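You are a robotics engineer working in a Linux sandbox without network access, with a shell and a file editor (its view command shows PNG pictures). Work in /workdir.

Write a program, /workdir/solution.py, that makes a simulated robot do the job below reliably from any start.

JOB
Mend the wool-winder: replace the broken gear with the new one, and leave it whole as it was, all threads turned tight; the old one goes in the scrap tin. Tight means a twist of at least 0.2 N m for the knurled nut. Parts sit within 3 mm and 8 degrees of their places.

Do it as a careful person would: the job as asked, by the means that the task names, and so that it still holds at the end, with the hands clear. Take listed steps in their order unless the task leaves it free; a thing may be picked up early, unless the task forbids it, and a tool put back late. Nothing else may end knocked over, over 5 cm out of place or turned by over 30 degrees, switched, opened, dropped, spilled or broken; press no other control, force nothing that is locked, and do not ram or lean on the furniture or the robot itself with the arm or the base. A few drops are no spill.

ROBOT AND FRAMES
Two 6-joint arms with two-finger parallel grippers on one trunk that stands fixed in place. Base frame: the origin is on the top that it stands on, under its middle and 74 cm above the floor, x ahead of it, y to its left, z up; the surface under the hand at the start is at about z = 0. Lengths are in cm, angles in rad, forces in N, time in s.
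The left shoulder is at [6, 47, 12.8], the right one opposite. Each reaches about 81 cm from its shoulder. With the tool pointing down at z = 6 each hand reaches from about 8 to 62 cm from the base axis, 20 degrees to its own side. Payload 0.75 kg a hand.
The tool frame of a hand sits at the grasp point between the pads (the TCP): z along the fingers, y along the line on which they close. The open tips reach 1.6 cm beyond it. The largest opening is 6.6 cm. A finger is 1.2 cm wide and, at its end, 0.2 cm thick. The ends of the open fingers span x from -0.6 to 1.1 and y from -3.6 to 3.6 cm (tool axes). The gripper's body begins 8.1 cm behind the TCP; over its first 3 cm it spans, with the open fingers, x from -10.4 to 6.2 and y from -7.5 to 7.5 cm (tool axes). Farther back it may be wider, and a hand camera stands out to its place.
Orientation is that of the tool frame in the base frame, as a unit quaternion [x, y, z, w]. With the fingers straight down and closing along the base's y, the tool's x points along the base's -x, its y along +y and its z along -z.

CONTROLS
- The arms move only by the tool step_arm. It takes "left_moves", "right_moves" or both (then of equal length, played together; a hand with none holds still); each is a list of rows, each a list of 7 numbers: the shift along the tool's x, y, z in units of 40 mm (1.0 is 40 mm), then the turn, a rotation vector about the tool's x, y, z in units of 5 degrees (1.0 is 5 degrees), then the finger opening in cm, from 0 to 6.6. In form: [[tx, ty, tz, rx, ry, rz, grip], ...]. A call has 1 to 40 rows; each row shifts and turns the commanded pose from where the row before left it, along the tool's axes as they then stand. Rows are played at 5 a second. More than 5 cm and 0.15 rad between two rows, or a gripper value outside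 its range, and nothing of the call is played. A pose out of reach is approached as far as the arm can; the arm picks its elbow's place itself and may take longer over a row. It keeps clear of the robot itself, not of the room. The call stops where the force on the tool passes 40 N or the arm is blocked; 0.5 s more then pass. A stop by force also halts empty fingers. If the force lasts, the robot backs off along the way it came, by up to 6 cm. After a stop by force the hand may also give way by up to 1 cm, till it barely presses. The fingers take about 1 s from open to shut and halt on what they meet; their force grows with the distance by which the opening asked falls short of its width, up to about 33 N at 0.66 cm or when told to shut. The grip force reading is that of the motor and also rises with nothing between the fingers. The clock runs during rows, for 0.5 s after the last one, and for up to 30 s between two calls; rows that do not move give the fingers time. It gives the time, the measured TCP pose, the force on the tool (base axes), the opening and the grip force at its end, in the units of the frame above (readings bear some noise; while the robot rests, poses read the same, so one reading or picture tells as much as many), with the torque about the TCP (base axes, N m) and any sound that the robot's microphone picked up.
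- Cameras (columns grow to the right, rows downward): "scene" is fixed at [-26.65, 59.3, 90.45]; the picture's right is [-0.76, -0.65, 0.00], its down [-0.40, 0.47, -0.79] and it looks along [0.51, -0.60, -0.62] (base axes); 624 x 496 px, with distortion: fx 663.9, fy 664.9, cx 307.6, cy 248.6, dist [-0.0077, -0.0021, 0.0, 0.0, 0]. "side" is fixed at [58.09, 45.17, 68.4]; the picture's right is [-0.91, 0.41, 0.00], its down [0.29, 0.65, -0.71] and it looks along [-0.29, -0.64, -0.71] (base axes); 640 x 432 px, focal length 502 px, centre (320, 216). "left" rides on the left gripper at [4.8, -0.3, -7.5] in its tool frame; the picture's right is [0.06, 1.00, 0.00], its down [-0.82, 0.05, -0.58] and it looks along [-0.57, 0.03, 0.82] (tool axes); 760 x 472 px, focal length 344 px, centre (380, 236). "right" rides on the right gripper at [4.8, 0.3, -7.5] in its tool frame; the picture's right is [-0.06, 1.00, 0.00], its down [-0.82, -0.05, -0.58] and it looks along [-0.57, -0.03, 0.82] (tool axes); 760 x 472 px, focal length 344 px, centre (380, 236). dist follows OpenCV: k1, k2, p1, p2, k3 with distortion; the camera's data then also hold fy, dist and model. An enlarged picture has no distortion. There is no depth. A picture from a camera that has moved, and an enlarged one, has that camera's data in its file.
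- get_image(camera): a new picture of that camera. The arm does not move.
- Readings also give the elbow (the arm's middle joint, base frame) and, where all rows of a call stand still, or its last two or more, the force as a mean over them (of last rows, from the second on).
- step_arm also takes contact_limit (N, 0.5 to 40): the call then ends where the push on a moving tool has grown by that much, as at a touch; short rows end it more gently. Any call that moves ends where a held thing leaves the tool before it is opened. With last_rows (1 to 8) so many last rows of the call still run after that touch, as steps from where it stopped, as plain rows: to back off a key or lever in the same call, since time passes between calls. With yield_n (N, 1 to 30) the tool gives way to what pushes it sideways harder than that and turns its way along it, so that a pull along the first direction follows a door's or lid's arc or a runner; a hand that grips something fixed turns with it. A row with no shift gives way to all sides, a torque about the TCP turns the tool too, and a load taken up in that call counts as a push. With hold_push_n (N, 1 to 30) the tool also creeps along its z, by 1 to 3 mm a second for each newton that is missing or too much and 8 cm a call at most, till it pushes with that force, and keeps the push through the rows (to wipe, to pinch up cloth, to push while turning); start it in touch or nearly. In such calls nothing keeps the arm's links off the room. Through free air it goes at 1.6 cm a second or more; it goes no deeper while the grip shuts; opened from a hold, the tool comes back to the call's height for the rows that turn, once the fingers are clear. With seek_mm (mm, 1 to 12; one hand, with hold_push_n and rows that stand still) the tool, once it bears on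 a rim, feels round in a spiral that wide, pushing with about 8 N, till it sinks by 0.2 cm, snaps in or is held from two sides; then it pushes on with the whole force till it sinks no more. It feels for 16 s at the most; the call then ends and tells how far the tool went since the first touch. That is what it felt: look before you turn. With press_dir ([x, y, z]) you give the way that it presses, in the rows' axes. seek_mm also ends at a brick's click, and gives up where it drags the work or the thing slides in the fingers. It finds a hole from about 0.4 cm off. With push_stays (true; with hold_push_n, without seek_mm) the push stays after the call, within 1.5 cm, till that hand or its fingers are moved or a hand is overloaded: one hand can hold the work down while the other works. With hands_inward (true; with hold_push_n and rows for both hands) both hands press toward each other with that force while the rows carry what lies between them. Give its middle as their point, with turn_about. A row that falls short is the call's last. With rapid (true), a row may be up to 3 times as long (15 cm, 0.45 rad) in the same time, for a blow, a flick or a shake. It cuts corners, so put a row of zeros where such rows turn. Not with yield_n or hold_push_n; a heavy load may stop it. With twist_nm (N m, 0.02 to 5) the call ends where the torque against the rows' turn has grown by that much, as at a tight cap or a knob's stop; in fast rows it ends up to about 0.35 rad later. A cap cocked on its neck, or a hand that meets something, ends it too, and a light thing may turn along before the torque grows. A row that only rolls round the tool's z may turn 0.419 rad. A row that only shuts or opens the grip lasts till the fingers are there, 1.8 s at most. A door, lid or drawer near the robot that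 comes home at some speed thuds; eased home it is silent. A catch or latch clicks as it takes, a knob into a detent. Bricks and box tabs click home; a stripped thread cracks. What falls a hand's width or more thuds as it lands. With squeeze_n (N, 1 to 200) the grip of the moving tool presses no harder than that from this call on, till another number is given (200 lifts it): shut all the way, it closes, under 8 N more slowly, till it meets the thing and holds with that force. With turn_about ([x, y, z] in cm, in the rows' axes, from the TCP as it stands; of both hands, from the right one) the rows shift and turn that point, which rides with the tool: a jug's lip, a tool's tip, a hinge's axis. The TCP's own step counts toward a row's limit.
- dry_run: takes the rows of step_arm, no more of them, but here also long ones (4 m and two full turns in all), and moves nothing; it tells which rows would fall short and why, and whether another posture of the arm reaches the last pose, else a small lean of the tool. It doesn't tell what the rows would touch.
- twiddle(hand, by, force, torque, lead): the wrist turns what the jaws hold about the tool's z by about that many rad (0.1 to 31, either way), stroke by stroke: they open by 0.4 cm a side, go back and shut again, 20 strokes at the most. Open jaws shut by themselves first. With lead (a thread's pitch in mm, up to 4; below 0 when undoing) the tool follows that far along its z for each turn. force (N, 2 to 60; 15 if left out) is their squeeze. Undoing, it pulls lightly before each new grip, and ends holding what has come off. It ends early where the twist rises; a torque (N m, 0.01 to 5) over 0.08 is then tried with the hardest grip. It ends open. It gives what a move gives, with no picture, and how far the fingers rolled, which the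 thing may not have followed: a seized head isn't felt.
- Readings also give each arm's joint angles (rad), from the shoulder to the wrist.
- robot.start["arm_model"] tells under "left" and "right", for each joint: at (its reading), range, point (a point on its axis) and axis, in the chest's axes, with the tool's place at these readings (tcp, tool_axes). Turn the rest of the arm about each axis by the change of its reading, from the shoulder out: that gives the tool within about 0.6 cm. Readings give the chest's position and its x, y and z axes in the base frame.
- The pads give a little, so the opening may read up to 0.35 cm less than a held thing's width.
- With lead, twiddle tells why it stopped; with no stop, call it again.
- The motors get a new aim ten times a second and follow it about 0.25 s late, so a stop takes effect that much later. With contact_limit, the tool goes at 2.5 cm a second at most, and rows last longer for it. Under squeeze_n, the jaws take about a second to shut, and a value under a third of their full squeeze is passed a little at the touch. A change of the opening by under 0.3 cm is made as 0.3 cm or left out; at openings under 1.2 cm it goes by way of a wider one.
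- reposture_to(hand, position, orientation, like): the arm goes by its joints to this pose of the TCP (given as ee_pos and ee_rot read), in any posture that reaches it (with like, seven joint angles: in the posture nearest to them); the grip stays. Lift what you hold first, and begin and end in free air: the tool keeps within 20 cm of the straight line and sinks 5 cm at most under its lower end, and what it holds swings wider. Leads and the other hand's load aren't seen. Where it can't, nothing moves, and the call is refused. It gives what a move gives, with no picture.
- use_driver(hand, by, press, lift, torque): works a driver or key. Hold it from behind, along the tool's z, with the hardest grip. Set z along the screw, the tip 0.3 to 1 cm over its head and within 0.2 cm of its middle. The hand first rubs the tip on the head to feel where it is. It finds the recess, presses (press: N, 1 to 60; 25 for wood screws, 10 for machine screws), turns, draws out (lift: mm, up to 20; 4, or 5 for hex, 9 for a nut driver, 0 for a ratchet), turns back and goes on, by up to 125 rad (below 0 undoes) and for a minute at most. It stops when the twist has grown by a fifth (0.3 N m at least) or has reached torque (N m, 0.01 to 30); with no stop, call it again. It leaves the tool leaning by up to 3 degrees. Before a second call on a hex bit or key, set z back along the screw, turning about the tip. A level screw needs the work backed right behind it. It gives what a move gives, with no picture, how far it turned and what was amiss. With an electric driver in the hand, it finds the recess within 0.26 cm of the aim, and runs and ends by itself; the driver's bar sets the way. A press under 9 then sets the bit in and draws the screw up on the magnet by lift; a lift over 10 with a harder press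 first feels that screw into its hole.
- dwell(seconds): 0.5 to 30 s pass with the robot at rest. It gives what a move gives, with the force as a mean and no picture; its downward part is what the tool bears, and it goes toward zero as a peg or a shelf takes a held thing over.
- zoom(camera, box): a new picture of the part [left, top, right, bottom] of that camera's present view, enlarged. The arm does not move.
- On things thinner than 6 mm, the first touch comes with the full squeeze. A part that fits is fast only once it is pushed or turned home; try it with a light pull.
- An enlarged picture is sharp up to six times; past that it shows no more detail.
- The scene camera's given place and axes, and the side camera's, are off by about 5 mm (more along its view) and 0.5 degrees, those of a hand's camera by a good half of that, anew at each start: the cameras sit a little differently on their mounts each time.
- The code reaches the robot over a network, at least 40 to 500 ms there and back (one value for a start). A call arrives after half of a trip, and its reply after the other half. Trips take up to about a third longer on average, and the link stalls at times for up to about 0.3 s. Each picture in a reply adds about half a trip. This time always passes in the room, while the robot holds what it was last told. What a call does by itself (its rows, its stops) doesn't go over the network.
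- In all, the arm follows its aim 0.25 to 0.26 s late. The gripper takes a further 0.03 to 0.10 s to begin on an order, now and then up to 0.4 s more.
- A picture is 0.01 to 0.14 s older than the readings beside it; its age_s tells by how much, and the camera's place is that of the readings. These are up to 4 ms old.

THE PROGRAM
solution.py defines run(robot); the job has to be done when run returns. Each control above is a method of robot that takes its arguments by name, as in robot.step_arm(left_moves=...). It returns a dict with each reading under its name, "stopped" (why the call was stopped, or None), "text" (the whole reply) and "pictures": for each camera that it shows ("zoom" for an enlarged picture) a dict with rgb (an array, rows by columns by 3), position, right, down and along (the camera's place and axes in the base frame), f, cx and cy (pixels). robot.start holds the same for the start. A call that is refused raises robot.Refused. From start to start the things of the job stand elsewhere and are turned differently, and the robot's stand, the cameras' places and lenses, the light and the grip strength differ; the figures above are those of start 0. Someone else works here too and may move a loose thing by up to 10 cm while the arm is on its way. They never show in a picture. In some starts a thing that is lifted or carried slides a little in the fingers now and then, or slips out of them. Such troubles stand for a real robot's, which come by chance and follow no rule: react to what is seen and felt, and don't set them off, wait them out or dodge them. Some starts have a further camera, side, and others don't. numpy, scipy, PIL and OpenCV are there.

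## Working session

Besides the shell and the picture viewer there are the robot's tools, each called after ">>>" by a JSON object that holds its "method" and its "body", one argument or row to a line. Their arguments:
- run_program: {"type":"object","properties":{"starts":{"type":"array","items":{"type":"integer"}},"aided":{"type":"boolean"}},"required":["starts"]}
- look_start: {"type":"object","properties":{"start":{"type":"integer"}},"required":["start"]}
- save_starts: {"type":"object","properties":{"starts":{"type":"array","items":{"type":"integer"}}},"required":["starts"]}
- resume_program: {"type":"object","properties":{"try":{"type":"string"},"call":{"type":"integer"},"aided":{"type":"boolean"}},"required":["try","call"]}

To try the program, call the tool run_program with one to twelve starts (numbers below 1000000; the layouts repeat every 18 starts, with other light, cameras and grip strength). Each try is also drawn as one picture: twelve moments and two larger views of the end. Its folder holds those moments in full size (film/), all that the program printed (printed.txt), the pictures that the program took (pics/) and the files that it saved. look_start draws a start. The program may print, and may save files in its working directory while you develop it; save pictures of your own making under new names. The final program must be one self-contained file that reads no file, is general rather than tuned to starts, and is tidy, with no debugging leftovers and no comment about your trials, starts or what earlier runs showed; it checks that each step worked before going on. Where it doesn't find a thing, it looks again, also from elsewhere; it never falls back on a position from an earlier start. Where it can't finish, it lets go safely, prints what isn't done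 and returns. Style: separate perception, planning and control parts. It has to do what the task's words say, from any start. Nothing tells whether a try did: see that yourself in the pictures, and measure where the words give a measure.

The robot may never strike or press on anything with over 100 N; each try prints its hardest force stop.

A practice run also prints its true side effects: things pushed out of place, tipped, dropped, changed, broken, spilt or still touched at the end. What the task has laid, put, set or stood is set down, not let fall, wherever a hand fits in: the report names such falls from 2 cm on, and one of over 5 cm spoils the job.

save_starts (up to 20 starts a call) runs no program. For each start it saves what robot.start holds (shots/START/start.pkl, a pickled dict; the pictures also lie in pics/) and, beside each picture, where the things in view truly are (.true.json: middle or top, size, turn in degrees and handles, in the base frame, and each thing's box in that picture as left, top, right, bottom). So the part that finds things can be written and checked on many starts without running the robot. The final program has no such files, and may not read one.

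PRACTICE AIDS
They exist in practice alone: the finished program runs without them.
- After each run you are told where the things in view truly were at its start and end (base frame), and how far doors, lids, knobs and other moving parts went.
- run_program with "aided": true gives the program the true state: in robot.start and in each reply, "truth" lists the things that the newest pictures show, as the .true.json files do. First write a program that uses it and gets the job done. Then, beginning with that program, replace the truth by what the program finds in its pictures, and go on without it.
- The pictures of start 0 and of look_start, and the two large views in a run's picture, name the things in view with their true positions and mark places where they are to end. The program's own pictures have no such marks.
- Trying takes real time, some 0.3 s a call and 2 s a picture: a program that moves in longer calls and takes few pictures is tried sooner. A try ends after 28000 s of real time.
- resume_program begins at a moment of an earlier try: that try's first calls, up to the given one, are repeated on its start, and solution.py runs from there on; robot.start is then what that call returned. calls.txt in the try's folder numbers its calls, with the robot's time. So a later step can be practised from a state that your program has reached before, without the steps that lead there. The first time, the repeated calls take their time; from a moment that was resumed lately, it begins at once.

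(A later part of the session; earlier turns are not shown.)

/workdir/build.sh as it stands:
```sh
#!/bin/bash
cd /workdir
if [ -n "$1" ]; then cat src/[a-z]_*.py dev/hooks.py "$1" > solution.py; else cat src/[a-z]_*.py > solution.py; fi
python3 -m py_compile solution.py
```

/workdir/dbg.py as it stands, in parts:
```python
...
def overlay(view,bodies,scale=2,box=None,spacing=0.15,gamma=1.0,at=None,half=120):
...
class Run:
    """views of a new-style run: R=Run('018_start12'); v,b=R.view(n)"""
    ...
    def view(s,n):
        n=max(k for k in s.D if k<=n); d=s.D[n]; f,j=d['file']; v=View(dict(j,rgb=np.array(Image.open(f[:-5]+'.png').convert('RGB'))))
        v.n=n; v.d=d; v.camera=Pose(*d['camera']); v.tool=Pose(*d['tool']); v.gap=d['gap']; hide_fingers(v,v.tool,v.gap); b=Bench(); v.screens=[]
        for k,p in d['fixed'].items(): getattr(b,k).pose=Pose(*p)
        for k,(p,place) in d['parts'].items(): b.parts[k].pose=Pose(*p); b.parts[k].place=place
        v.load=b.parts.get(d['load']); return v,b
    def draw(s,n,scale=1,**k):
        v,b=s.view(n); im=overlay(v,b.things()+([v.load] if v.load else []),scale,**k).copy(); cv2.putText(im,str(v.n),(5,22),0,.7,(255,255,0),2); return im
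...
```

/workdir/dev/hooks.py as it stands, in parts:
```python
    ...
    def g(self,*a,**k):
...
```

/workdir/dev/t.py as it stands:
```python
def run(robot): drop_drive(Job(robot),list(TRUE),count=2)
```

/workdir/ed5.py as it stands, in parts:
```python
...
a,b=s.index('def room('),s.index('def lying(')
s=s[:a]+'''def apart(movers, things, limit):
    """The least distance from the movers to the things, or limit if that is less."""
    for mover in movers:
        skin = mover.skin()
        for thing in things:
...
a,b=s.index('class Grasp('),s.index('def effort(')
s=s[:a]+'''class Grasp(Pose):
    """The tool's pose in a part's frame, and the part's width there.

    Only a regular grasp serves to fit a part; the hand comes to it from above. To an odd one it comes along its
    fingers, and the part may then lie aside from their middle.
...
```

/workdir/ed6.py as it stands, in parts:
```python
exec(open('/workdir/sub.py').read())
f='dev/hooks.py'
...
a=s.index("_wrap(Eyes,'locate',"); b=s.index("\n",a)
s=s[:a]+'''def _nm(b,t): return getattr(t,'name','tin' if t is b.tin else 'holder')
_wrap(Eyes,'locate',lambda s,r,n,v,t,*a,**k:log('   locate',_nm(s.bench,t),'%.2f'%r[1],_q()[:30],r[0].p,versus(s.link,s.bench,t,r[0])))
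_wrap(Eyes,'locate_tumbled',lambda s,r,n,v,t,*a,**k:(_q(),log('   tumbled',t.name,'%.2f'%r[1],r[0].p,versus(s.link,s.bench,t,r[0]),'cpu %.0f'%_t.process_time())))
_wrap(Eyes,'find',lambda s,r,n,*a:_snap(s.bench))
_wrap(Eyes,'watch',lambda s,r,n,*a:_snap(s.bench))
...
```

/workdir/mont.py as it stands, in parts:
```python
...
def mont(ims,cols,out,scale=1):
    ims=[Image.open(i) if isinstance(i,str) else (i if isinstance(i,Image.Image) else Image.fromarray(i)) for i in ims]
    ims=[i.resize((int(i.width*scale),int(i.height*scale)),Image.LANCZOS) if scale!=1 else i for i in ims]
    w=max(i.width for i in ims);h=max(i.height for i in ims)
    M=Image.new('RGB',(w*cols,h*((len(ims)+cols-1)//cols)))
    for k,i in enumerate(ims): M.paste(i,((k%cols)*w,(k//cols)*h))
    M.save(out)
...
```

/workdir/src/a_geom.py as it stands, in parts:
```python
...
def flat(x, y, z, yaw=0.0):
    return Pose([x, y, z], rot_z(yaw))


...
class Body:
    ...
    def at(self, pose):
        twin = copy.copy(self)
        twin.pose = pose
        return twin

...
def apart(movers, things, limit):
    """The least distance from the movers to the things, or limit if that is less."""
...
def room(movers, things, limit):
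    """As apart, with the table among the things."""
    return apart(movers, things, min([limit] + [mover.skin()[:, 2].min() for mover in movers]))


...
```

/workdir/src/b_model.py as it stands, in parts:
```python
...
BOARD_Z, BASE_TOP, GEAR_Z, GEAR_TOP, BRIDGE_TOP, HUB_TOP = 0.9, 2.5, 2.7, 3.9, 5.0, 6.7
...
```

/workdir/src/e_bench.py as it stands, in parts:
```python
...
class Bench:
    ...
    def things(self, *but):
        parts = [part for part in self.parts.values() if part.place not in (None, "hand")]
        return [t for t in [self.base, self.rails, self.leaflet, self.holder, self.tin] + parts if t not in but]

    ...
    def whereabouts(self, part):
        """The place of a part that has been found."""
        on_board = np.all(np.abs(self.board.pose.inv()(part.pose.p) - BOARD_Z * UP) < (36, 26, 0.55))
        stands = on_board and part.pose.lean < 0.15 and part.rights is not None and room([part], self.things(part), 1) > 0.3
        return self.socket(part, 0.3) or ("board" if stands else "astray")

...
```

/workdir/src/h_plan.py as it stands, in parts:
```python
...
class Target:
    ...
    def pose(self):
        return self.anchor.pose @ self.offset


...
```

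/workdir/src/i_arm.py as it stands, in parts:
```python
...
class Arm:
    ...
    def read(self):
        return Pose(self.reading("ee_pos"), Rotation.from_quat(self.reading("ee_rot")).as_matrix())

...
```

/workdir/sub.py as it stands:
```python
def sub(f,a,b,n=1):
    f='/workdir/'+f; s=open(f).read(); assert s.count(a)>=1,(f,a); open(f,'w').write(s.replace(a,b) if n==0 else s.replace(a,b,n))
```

```bash
cd /workdir && cat dev/hooks.py; cat lg.sh
```

```text
import pickle as _pk, time as _t, traceback as _tb
np.set_printoptions(precision=2,suppress=True,linewidth=220)
CALLS=[0]; _LOG=open('log.txt','w'); VIEWS=[]; JOB=[None]
def log(*a): print('#%d'%CALLS[0],*a,file=_LOG,flush=True)
_call=Link.call
def _logged(self,name,**kw):
    CALLS[0]+=1; r=_call(self,name,**kw)
    extra=[l for l in r['text'].split('\n') if not any(l.startswith(k) for k in ('time:','left_','right_','chest ','left joints','right joints','taken','stops so far')) and l!=r['stopped']]
    if name not in('get_image','zoom') and (extra or r['stopped']): log('   !!',name,{k:v for k,v in kw.items() if 'moves' not in k},'|',r['stopped'],'|',' / '.join(extra))
    if r['stopped'] and 'left the tool' in r['stopped']:
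        for arm in self.arms:
            if arm.load:
                log('SLIP',arm.load.name,'part at',(arm.pose@arm.hold).p,'hand',arm.pose.p)
                for cam in ('scene','side',arm.side):
                    if cam in self.robot.start['pictures']:
                        CALLS[0]+=1; self.robot.get_image(camera=cam) if 0 else _call(self,'get_image',camera=cam); W=true_base(self)
                        log('SLIP truth',cam,[(t['centre'],W and W.inv()(t['centre']),t['tilt']) for t in truth(self,TRUE[arm.load.name])])
    return r
Link.call=_logged
TRUE={'cone':'winding cone','guide':'yarn guide','turntable':'push-on turntable','crank':'push-on crank',"crank's nut":'knurled nut',"guide's nut":'knurled nut','bridge':'bridge plate','broken gear':'broken gear','new gear':'new gear'}
def truth(link,name=None):
    T=[t for t in link.readings.get('truth',[]) if 'centre' in t]
    return T if name is None else [t for t in T if t['name']==name]
_REF={}
def true_base(link):
    T={t['name']:t for t in truth(link)}
    if 'winder base' in T:
        b=T['winder base']; c=np.array(b['centre']); k=(c[0],c[1],b['yaw'])
        if _REF.get('k')!=k:
            yaw=np.radians(b['yaw'])
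            if 'large gear' in T and 'small gear' in T:
                d=np.array(T['small gear']['centre'])-T['large gear']['centre']; yaw+=np.clip(wrap(np.arctan2(d[1],d[0])-yaw),-.006,.006)
            _REF.update(k=k,W=flat(c[0],c[1],0,yaw))
        _REF['tilt']=b['tilt']
    return _REF.get('W')
def versus(link,bench,part,pose=None):
    W=true_base(link); T=truth(link,TRUE.get(getattr(part,'name',''),'scrap tin' if part is bench.tin else '-')); part=part.at(pose or part.pose)
    if W is None or not T: return ''
    M=bench.base.pose@W.inv(); mid=part.pose(part.middle); t=min(T,key=lambda t:np.linalg.norm(M(t['centre'])-mid))
    return 'est-true %s true_in_W %s yaw %.0f/%.0f tilt %.0f/%s'%(bench.base.pose.R.T@(mid-M(t['centre'])),W.inv()(t['centre']),np.degrees(wrap(part.pose.yaw-bench.base.pose.yaw)),np.degrees(wrap(np.radians(t['yaw'])-W.yaw)),np.degrees(part.pose.lean),t['tilt'])
_FITS=[]
_fo=fit_outline
def fit_outline(*a,**k):
    f=_fo(*a,**k); _FITS.append(f); return f
def _q():
    s=' '.join('%.2f/%d'%(f.share,f.count) for f in _FITS[:7]); _FITS.clear(); return '['+s+']'
def _wrap(cls,name,after=None,before=None):
    f=getattr(cls,name)
    def g(self,*a,**k):
        if before: before(self,*a,**k)
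        n=CALLS[0]
        try: r=f(self,*a,**k)
        except Trouble as t:
            if not getattr(t,'told',0): t.told=1; log('   TROUBLE in',name,t,_q())
            raise
        if after: after(self,r,n,*a,**k)
        return r
    setattr(cls,name,g)
def _moved(b):
    k=tuple(b.base.pose.p); r=_REF.get('b')!=k; _REF['b']=k; return r
def _pp(P): return (P.p,P.R)
def _keep(self,v,n,arm):
    b=self.bench; VIEWS.append(dict(n=CALLS[0],side=arm.side,gap=arm.gap,v=[v],load=arm.load and arm.load.name,first_hold=arm.first_hold and _pp(arm.first_hold),before=_pp(v.tool),mount=_pp(arm.mount),truth=truth(self.link),given=list(self.link.readings['pictures'][arm.side]['position'])))
    if len(VIEWS)>1: _close(VIEWS[-2])
    _snap(b)
def _snap(b):
    if VIEWS and 'v' in VIEWS[-1]:
        d=VIEWS[-1]; v=d['v'][0]; d.update(camera=_pp(v.camera),tool=_pp(v.tool),parts={k:(_pp(p.pose),p.place) for k,p in b.parts.items()},fixed={k:_pp(getattr(b,k).pose) for k in('base','board','rails','leaflet','holder','tin')})
def _close(d): d.pop('v',None)
_al=Arm.look
def _look(self):
    v=_al(self); _FITS.clear(); _keep(JOB[0].eyes,v,0,self); return v
Arm.look=_look
_wrap(Eyes,'measure_load',lambda s,r,n,arm,v:(_snap(s.bench),log('   load',_q(),'hold',arm.hold.p,'d',arm.hold.p-arm.first_hold.p,'gap',arm.gap)))
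_wrap(Eyes,'fix',lambda s,r,n,arm,v:(_snap(s.bench),log('   fix',arm.side[0],_q(),arm.misreading.rest[:3],np.degrees(arm.misreading.rest[3:]),np.degrees(arm.misreading.offsets[:6]).round(1),versus(s.link,s.bench,arm.load) if arm.load else '','base %s %.1f'%(s.bench.base.pose.p[:2],np.degrees(s.bench.base.pose.yaw)) if _moved(s.bench) else '','BASE TILT %s'%_REF['tilt'] if true_base(s.link) and _REF.get('tilt') else '')))
def _nm(b,t): return getattr(t,'name','tin' if t is b.tin else 'holder')
_wrap(Eyes,'locate',lambda s,r,n,v,t,*a,**k:log('   locate',_nm(s.bench,t),'%.2f'%r[1],_q()[:30],r[0].p,versus(s.link,s.bench,t,r[0])))
_wrap(Eyes,'locate_tumbled',lambda s,r,n,v,t,*a,**k:(_q(),log('   tumbled',t.name,'%.2f'%r[1],r[0].p,versus(s.link,s.bench,t,r[0]),'cpu %.0f'%_t.process_time())))
_wrap(Eyes,'find',lambda s,r,n,*a:_snap(s.bench))
_wrap(Eyes,'watch',lambda s,r,n,*a:_snap(s.bench))
_wrap(Bench,'whereabouts',lambda s,r,n,p:log('  FOUND',p.name,r,p.pose.p,'lean %.0f'%np.degrees(p.pose.lean)))
_wrap(Eyes,'locate_on_seat',lambda s,r,n,v,t:(_snap(s.bench),log('   on_seat',t.name,r,_q(),'h %.2f'%s.bench.height(t),versus(s.link,s.bench,t))))
_wrap(Eyes,'read_mesh',lambda s,r,n,v:log('   mesh %.1f |%.2f|'%(np.degrees(s.bench.mesh()),abs(s.bench.mesh_votes)),[(t['name'][0],t['yaw']) for t in truth(s.link) if t['name'] in('large gear','small gear','winder base')]))
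_wrap(Eyes,'survey',lambda s,r,n:log('survey',s.bench.base.pose.p,np.degrees(s.bench.base.pose.yaw),'gear',s.bench.parts['new gear'].pose.p))
_wrap(Arm,'calibrate_mount',lambda s,r,n:log('mount',s.side,r,_q(),s.mount.p-s.nominal_mount.p))
_wrap(Arm,'settle',lambda s,r,n,goal,*a,**k:CALLS[0]>n and log('   settle',CALLS[0]-n,s.miss(goal)[:3],'%.1fdeg'%np.degrees(np.linalg.norm(s.miss(goal)[3:]))))
_Z={}
_wrap(Arm,'slide',lambda s,r,n,d,*a,**k:log('   slide',s.side[0],'%.2f'%d,r,CALLS[0]-n,'moved',s.pose(s.focus)-_Z['p'],'push %.0f'%s.push,'F',s.force,'gap',s.gap),lambda s,*a,**k:_Z.update(p=s.pose(s.focus)))
_wrap(Arm,'nudge',lambda s,r,n,*a,**k:s.push>4 and log('      push',s.side[0],'%.0f'%s.push,s.pose(s.focus)-_Z['q'],s.force),lambda s,*a,**k:_Z.update(q=s.pose(s.focus)))
_wrap(Arm,'wiggle',lambda s,r,n,*a:log('   wiggle',a,s.pose(s.focus)-_Z['p'],s.force),lambda s,*a,**k:_Z.update(p=s.pose(s.focus)))
_wrap(Arm,'roll_to',lambda s,r,n,*a,**k:log('   roll %.2f'%s.chain.posture(s.read())[2],r,'lag %.3f'%(s.chain.posture(s.read())[2]-s.roll),'twist %.2f'%s.twist,s.force,s.gap,s.reading('grasp_force')))
_wrap(Arm,'set_grip',lambda s,r,n,g,**k:log('   grip',g,s.gap,s.reading('grasp_force'),s.force))
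_wrap(Arm,'travel',lambda s,r,n,route:log('   travel',s.side[0],route[-1].p,'top %.1f'%max(p.p[2] for p in route),'miss',s.pose.p-route[-1].p,'t',s.link.readings['time']))
_wrap(Hands,'take',None,lambda s,p,m:log(' take',p.name,'from',p.place,m.arm.side,'pitch %.0f'%np.degrees(np.arccos(np.clip(-m.grasp.R[2,2],-1,1))),'->',m.target.place,m.target.pose.p,'' if m.grasp.regular else 'ODD w%.1f aside %.1f pick %+.0f put %+.0f tilt %.0f'%(m.grasp.width,m.grasp.aside,_sl(p.pose@m.grasp),_sl(m.target.pose@m.grasp),np.degrees(m.target.pose.lean))))
def _sl(t): return np.degrees(slant(t))*np.sign(t.R[2,0])
_wrap(Hands,'put',None,lambda s,a,t:log(' put',a.load.name,t.place))
for _n in('hunt','loosen','tighten','pull_off','release','line_up','reach_for','insert','grip','lift_nut'):
    _wrap(Hands,_n,None,(lambda nm:lambda s,*a,**k:log('  '+nm))(_n) if _n in('hunt','loosen','tighten','pull_off','release') else None)
class _P(_pk.Pickler):
    def persistent_id(self,o):
        if isinstance(o,type) and globals().get(o.__name__) is o and o.__module__==Pose.__module__: return o.__name__
        if isinstance(o,Link): return '@link'
def save(job,tag=''):
    _P(open('state_%d.pkl'%CALLS[0],'wb')).dump(job); log('== checkpoint',tag,'time',job.hands.link.readings['time'],'cpu %.0f'%_t.process_time(),'mem',__import__('resource').getrusage(0).ru_maxrss//1024); dump()
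def load(robot,run,n):
    link=Link(robot)
    class U(_pk.Unpickler):
        def persistent_load(self,k): return link if k=='@link' else globals()[k]
    CALLS[0]=n; job=U(open('/workdir/runs/%s/state_%d.pkl'%(run,n),'rb')).load(); JOB[0]=job
    new=make_parts(); link.arms=list(job.arms)
    job.bench.board=Ground(BOARD,job.bench.board.pose)
    for a in job.arms: a.__dict__.setdefault('grasp',Grasp(Pose(),a.load.width if a.load else 1)); a.__dict__.setdefault('push',0.); a.__dict__.setdefault('strain',np.zeros(6))
    for a in job.arms:
        if 'error' in a.__dict__: a.misreading=Misreading(a.chain); a.misreading.learn(a.fixed_at,a.__dict__.pop('error'),True)
    for k,p in job.bench.parts.items():
        keep={a:p.__dict__[a] for a in('pose','place','fast','tried') if a in p.__dict__}; p.__dict__.update(new[k].__dict__); p.fast=p.fast and keep['place']=='seat'; p.__dict__.update(keep)
    for k,solids in (('base',base_solids()),('tin',tin_solids()),('holder',HOLDER)):
        b=getattr(job.bench,k); b.__dict__.update(Body(solids,b.pose).__dict__)
    return job
def dump(): _pk.dump([{k:x for k,x in d.items() if k!='v'} for d in VIEWS],open('views.pkl','wb'))
def drive(job,count=99,patience=3):
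    JOB[0]=job; seen=[0]; _rec=Job.recover
    def rec(self,*a,**k):
        seen[0]+=1; log('RECOVER',a,k); save(self,'recover')
        if seen[0]>patience: raise KeyboardInterrupt
        return _rec(self,*a,**k)
    Job.recover=rec
    try:
        if CALLS[0]==0: job.insist(job.get_ready); save(job,'ready')
        while job.steps and count:
            step=job.steps[0]; log('STEP',step); job.do_next_step(); save(job,str(step)); count-=1
        if not job.steps: job.finish(); print('finished')
    except BaseException as e:
        log(_tb.format_exc()); print('ended at',job.steps[:1],repr(e))
    finally: dump(); print('calls',CALLS[0],'recoveries',seen[0])
DROP=dict(armed=False,names=(),rng=None,done=set())
_put=Hands.put; _play=Arm.play
def _dput(self,arm,target):
    key=(arm.load.name,len(JOB[0].steps))
    DROP['armed']=arm.load.name in DROP['names'] and arm.grasp.regular and key not in DROP['done'] and DROP['rng'].random()<DROP.get('p',1); DROP['done'].add(key)
    return _put(self,arm,target)
def _dplay(self,rows,end,**o):
    if DROP['armed'] and self.load and len(rows)>3:
        DROP['armed']=False; k=int(DROP['rng'].integers(min(4,len(rows)-2),max(min(len(rows)-1,10),3)+1)); rows=[list(r) for r in rows[:k+2]]; g=min(OPEN,self.gap+1.3)
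        for r in rows[k-1:]: r[6]=g
        self.link.call('step_arm',**{self.side+'_moves':rows}); self.link.call('step_arm',**{self.side+'_moves':[self.row()]*2})
        for r in rows: self.command=self.command@Pose(np.array(r[:3])*4,rot(np.radians(np.array(r[3:6])*5)))
        self.link.call('get_image',camera='scene'); W=true_base(self.link)
        log('DROP',self.load.name,'row',k,'from',(self.pose@self.hold).p,[(t['centre'],W and W.inv()(t['centre']),t['tilt']) for t in truth(self.link,TRUE[self.load.name])])
        raise Trouble('dropped on purpose')
    return _play(self,rows,end,**o)
Hands.put=_dput; Arm.play=_dplay
def drop_drive(job,names,count=99,patience=4,p=1,skip=()):
    JOB[0]=job; seen=[0]; _rec=Job.recover; st=job.hands.link.robot.start; out=[]
    DROP.update(names=names,p=p,rng=np.random.default_rng(int(abs(st['left_ee_pos'][0]*1000+st['right_ee_pos'][1]*77700))))
    def rec(self,*a,**k):
        seen[0]+=1; log('RECOVER',a,k); save(self,'recover')
        if seen[0]>patience: raise KeyboardInterrupt
        return _rec(self,*a,**k)
    Job.recover=rec; import builtins; pr=builtins.print
    globals()['print']=lambda *a,**k: pr(*a,**k) if 'file' in k else None
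    try:
        if CALLS[0]==0: job.insist(job.get_ready); save(job,'ready')
        while job.steps and count:
            step=job.steps[0]; log('STEP',step); seen[0]=0; count-=1
            try: job.do_next_step(); out.append('%s:%d'%(step[0],seen[0]))
            except KeyboardInterrupt:
                out.append(step[0]+':FAIL'); log('STEPFAIL')
                if len(job.steps)<12 or job.bench.parts[step[0]].place=='seat': break
                for a in job.arms:
                    if a.load: a.set_grip(OPEN)
                _rec(job,False); job.steps.pop(0)
            save(job,str(step))
        if not job.steps: job.finish(); out.append('finished')
    except BaseException as e:
        log(_tb.format_exc()); out.append(repr(e))
    finally: dump(); pr('calls',CALLS[0],*out)
#!/bin/bash
# lg.sh run from to : compact log
awk -v a=$2 -v b=$3 '{n=substr($1,2)+0} $1 ~ /^#/ && n>=a && n<=b' $(ls -d /workdir/runs/$1 /workdir/runs/$1_* 2>/dev/null | head -1)/log.txt | sed -E 's/(fix . \[[^]]*\]) \[[^]]*\] \[[^]]*\] \[[^]]*\]/\1/; s/ +/ /g; s/\[ /[/g; s/the commanded pose is now the measured one//' | cut -c1-${4:-170}
```

```bash
cd /workdir
grep -h "FOUND\|locate new" runs/028_start7/log.txt runs/028_start5/log.txt | cut -c1-200; python3 - <<'E'
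exec(open('/workdir/sub.py').read())
sub('/workdir/src/e_bench.py','''        stands = on_board and part.pose.lean < 0.15 and part.rights is not None and room([part], self.things(part), 1) > 0.3
''','''        has_room = room([part.at(flat(*part.pose.p[:2], BOARD_Z, part.pose.yaw))], self.things(part), 0.0) > -0.25
        stands = on_board and has_room and part.pose.lean < 0.15 and part.rights is not None
''')
E
cat sub.py; cat dbg.py | head -80
```

```text
#12    locate new gear 0.87 [0.97/309 0.95/83] [ 42.99 -17.44   0.95] est-true [ 0.35 -0.19  0.04] true_in_W [ 2.89 12.15  1.5 ] yaw 4/91 tilt 0/0
#14    locate new gear 0.82 [0.93/256 0.91/79] [ 42.95 -17.41   0.89] est-true [ 0.32 -0.23 -0.02] true_in_W [ 2.89 12.15  1.5 ] yaw 4/91 tilt 0/0
#14   FOUND new gear astray [ 42.95 -17.41   0.89] lean 0
#12    locate new gear 0.86 [0.94/82] [ 21.66 -16.91   0.85] est-true [-0.7  -0.32  0.15] true_in_W [  0.45 -14.82   1.3 ] yaw -17/-165 tilt 0/15
#14    locate new gear 0.87 [0.76/66 0.78/78 0.21/21 0.18/ [ 22.02 -16.91   0.8 ] est-true [-0.64 -0.11  0.09] true_in_W [  0.45 -14.82   1.3 ] yaw -17/-165 tilt 13/15
#14   FOUND new gear astray [ 22.02 -16.91   0.8 ] lean 13
def sub(f,a,b,n=1):
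    f='/workdir/'+f; s=open(f).read(); assert s.count(a)>=1,(f,a); open(f,'w').write(s.replace(a,b) if n==0 else s.replace(a,b,n))
import glob,pickle,sys,json,time
import numpy as np, cv2
for _f in sorted(glob.glob('/workdir/src/[a-y]_*.py')): exec(compile(open(_f).read(),_f,'exec'))
from mont import mont
import os
if os.path.exists('/workdir/v/a.png'): os.remove('/workdir/v/a.png')
np.set_printoptions(precision=2,suppress=True,linewidth=160)
def overlay(view,bodies,scale=2,box=None,spacing=0.15,gamma=1.0,at=None,half=120):
    im=(255*(view.rgb/255)**gamma).astype('uint8')
    im=cv2.resize(im,None,fx=scale,fy=scale,interpolation=cv2.INTER_CUBIC)
    for k,b in enumerate(bodies):
        if not any(s.edges and s.colour for s in b.solids): continue
        P=outline(view.camera.p,[b],[x for x in bodies if x is not b],spacing)[0]; px=view.pixels(P); px=px[view.sees(px)]
        for u in (px+.5)*scale-.5:
            cv2.circle(im,(int(round(u[0])),int(round(u[1]))),1 if scale>1.4 else 0,[(255,0,255),(0,255,255),(0,0,255),(255,0,0)][k%4],-1)
    if at is not None:
        c=np.clip(view.pixels(np.array(at,float)),half,(view.width-half,view.height-half)); box=[c[0]-half,c[1]-half,c[0]+half,c[1]+half]
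    if box: im=im[int(box[1]*scale):int(box[3]*scale),int(box[0]*scale):int(box[2]*scale)]
    return im
def truth_pose(T):
    T={t['name']:t for t in T if 'centre' in t}
    a,b=np.array(T['large gear']['centre']),np.array(T['yarn guide']['centre'])
    c=T['winder base']['centre']
    return flat(c[0],c[1],0,np.arctan2(*(b-a)[1::-1]))
def old_views(run):
    D=pickle.load(open(glob.glob(f'/workdir/runs/{run}*/log.pkl')[0],'rb')); out=[]
    for d in D['views']:
        v=View(d['pic']); v.n=d['n']; v.side=d['side']; v.gap=d['gap']; v.mount=Pose(*d['mount']); v.camera=Pose(*d['camera']); v.read=Pose(*d['read']); v.note=d.get('note')
        hide_fingers(v,v.camera@v.mount.inv(),v.gap); out.append(v)
    return out
def shot(s): return pickle.load(open(f'/workdir/shots/{s}/start.pkl','rb'))
def shot_truth(s):
    T=[]
    for c in ('scene','side','left','right'):
        try: T+=json.load(open(f'/workdir/shots/{s}/pics/000_{c}.true.json'))['things']
        except FileNotFoundError: pass
    return T
def shot_layout(s):
    T=shot_truth(s); D={t['name']:t for t in T if 'centre' in t}
    tin=[t for t in T if t['name']=='scrap tin'][0]; tin=flat(*tin.get('centre',tin.get('top'))[:2],0,np.radians(tin['yaw']))
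    b=D.get('winder board'); B=flat(*b['centre'][:2],0,np.radians(b['yaw'])) if b else tin@flat(22.5,-.5,0)
    return truth_pose(T),B,tin,D

from PIL import Image
class Run:
    """views of a new-style run: R=Run('018_start12'); v,b=R.view(n)"""
    def __init__(s,run):
        s.dir=sorted(glob.glob(f'/workdir/runs/{run}*'))[0]; s.D={d['n']:d for d in pickle.load(open(s.dir+'/views.pkl','rb'))}; s.pics=[]
        for f in sorted(glob.glob(s.dir+'/pics/*_left.json')+glob.glob(s.dir+'/pics/*_right.json'),key=lambda f:int(f.split('/')[-1].split('_')[0])):
            if 'true' not in f: s.pics.append((f,json.load(open(f))))
        k=0
        for n,d in s.D.items():
            for j in range(k,len(s.pics)):
                if (np.abs(np.array(s.pics[j][1]['position'])-d['given']).max()<.011 if 'given' in d else j>=4): d['file']=s.pics[j]; k=j+1; break
    def view(s,n):
        n=max(k for k in s.D if k<=n); d=s.D[n]; f,j=d['file']; v=View(dict(j,rgb=np.array(Image.open(f[:-5]+'.png').convert('RGB'))))
        v.n=n; v.d=d; v.camera=Pose(*d['camera']); v.tool=Pose(*d['tool']); v.gap=d['gap']; hide_fingers(v,v.tool,v.gap); b=Bench(); v.screens=[]
        for k,p in d['fixed'].items(): getattr(b,k).pose=Pose(*p)
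        for k,(p,place) in d['parts'].items(): b.parts[k].pose=Pose(*p); b.parts[k].place=place
        v.load=b.parts.get(d['load']); return v,b
    def draw(s,n,scale=1,**k):
        v,b=s.view(n); im=overlay(v,b.things()+([v.load] if v.load else []),scale,**k).copy(); cv2.putText(im,str(v.n),(5,22),0,.7,(255,255,0),2); return im
def edges_img(v,bodies,others,at,half=130,scale=2,reach=2.2,behind=None):
    im=overlay(v,[],scale).copy()
    P,out,inner,outer=outline(v.camera.p,bodies,others,0.2); k=v.sees(v.pixels(P)); P,out,inner,outer=P[k],out[k],inner[k],outer[k]
    sight,px=P-v.camera.p,v.pixels(P); normal=unit((np.cross(np.cross(sight,out),sight)@v.camera.R)[:,:2]/v.f)
    off,w=find_edges(v,px,normal,inner,outer,reach)
    for p,o,ww,nn in zip(px,off,w,normal):
        cv2.circle(im,tuple(int(x) for x in (p+.5)*scale),2,(0,255,0) if ww>0 and abs(o)<1.5 else (255,255,0) if ww>0 else (255,0,0),-1)
    c=np.clip(v.pixels(np.array(at,float)),half,(v.width-half,v.height-half)); box=[c[0]-half,c[1]-half,c[0]+half,c[1]+half]
    return im[int(box[1]*scale):int(box[3]*scale),int(box[0]*scale):int(box[2]*scale)]Traceback (most recent call last):
  File "<stdin>", line 2, in <module>
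  File "<string>", line 2, in sub
FileNotFoundError: [Errno 2] No such file or directory: '/workdir//workdir/src/e_bench.py'
```

```bash
cd /workdir && python3 - <<'E'
exec(open('/workdir/sub.py').read())
sub('src/e_bench.py','''        stands = on_board and part.pose.lean < 0.15 and part.rights is not None and room([part], self.things(part), 1) > 0.3
''','''        has_room = room([part.at(flat(*part.pose.p[:2], BOARD_Z, part.pose.yaw))], self.things(part), 0.0) > -0.25
        stands = on_board and has_room and part.pose.lean < 0.15 and part.rights is not None
''')
E
python3 - <<'E'
exec(open('/workdir/dbg.py').read())
R=Run('028_start7'); v,b=R.view(14); g=b.parts['new gear']; g.place='board'
for t in b.things(g): print(getattr(t,'name',''),round(apart([g],[t],5),2))
print(b.whereabouts(g))
mont([R.draw(14),overlay(v,b.things(),1)],2,'v/a.png',1)
E
```

```text
 4.08
 0.08
 5
 5
 5
cone 5
guide 5
turntable 5
crank 5
crank's nut 5
guide's nut 5
bridge 5
broken gear 5
board
```

View /workdir/v/a.png

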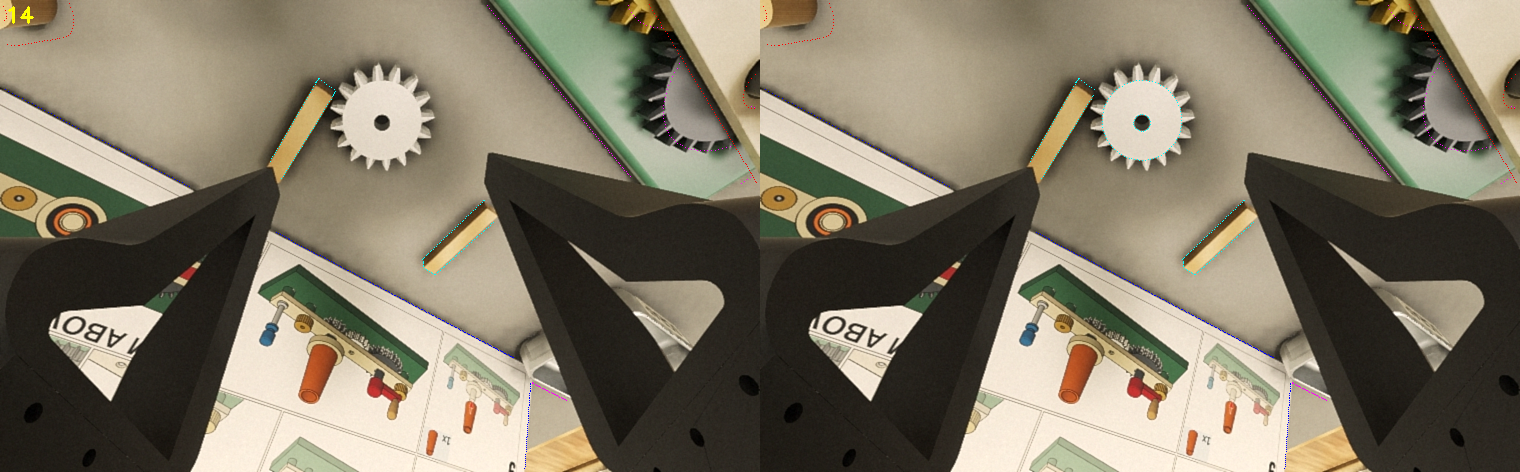

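```bash
cd /workdir && echo "def run(robot): drop_drive(Job(robot),list(TRUE),p=0.5)" > dev/t.py && ./build.sh dev/t.py
```

```text
(no output)
```

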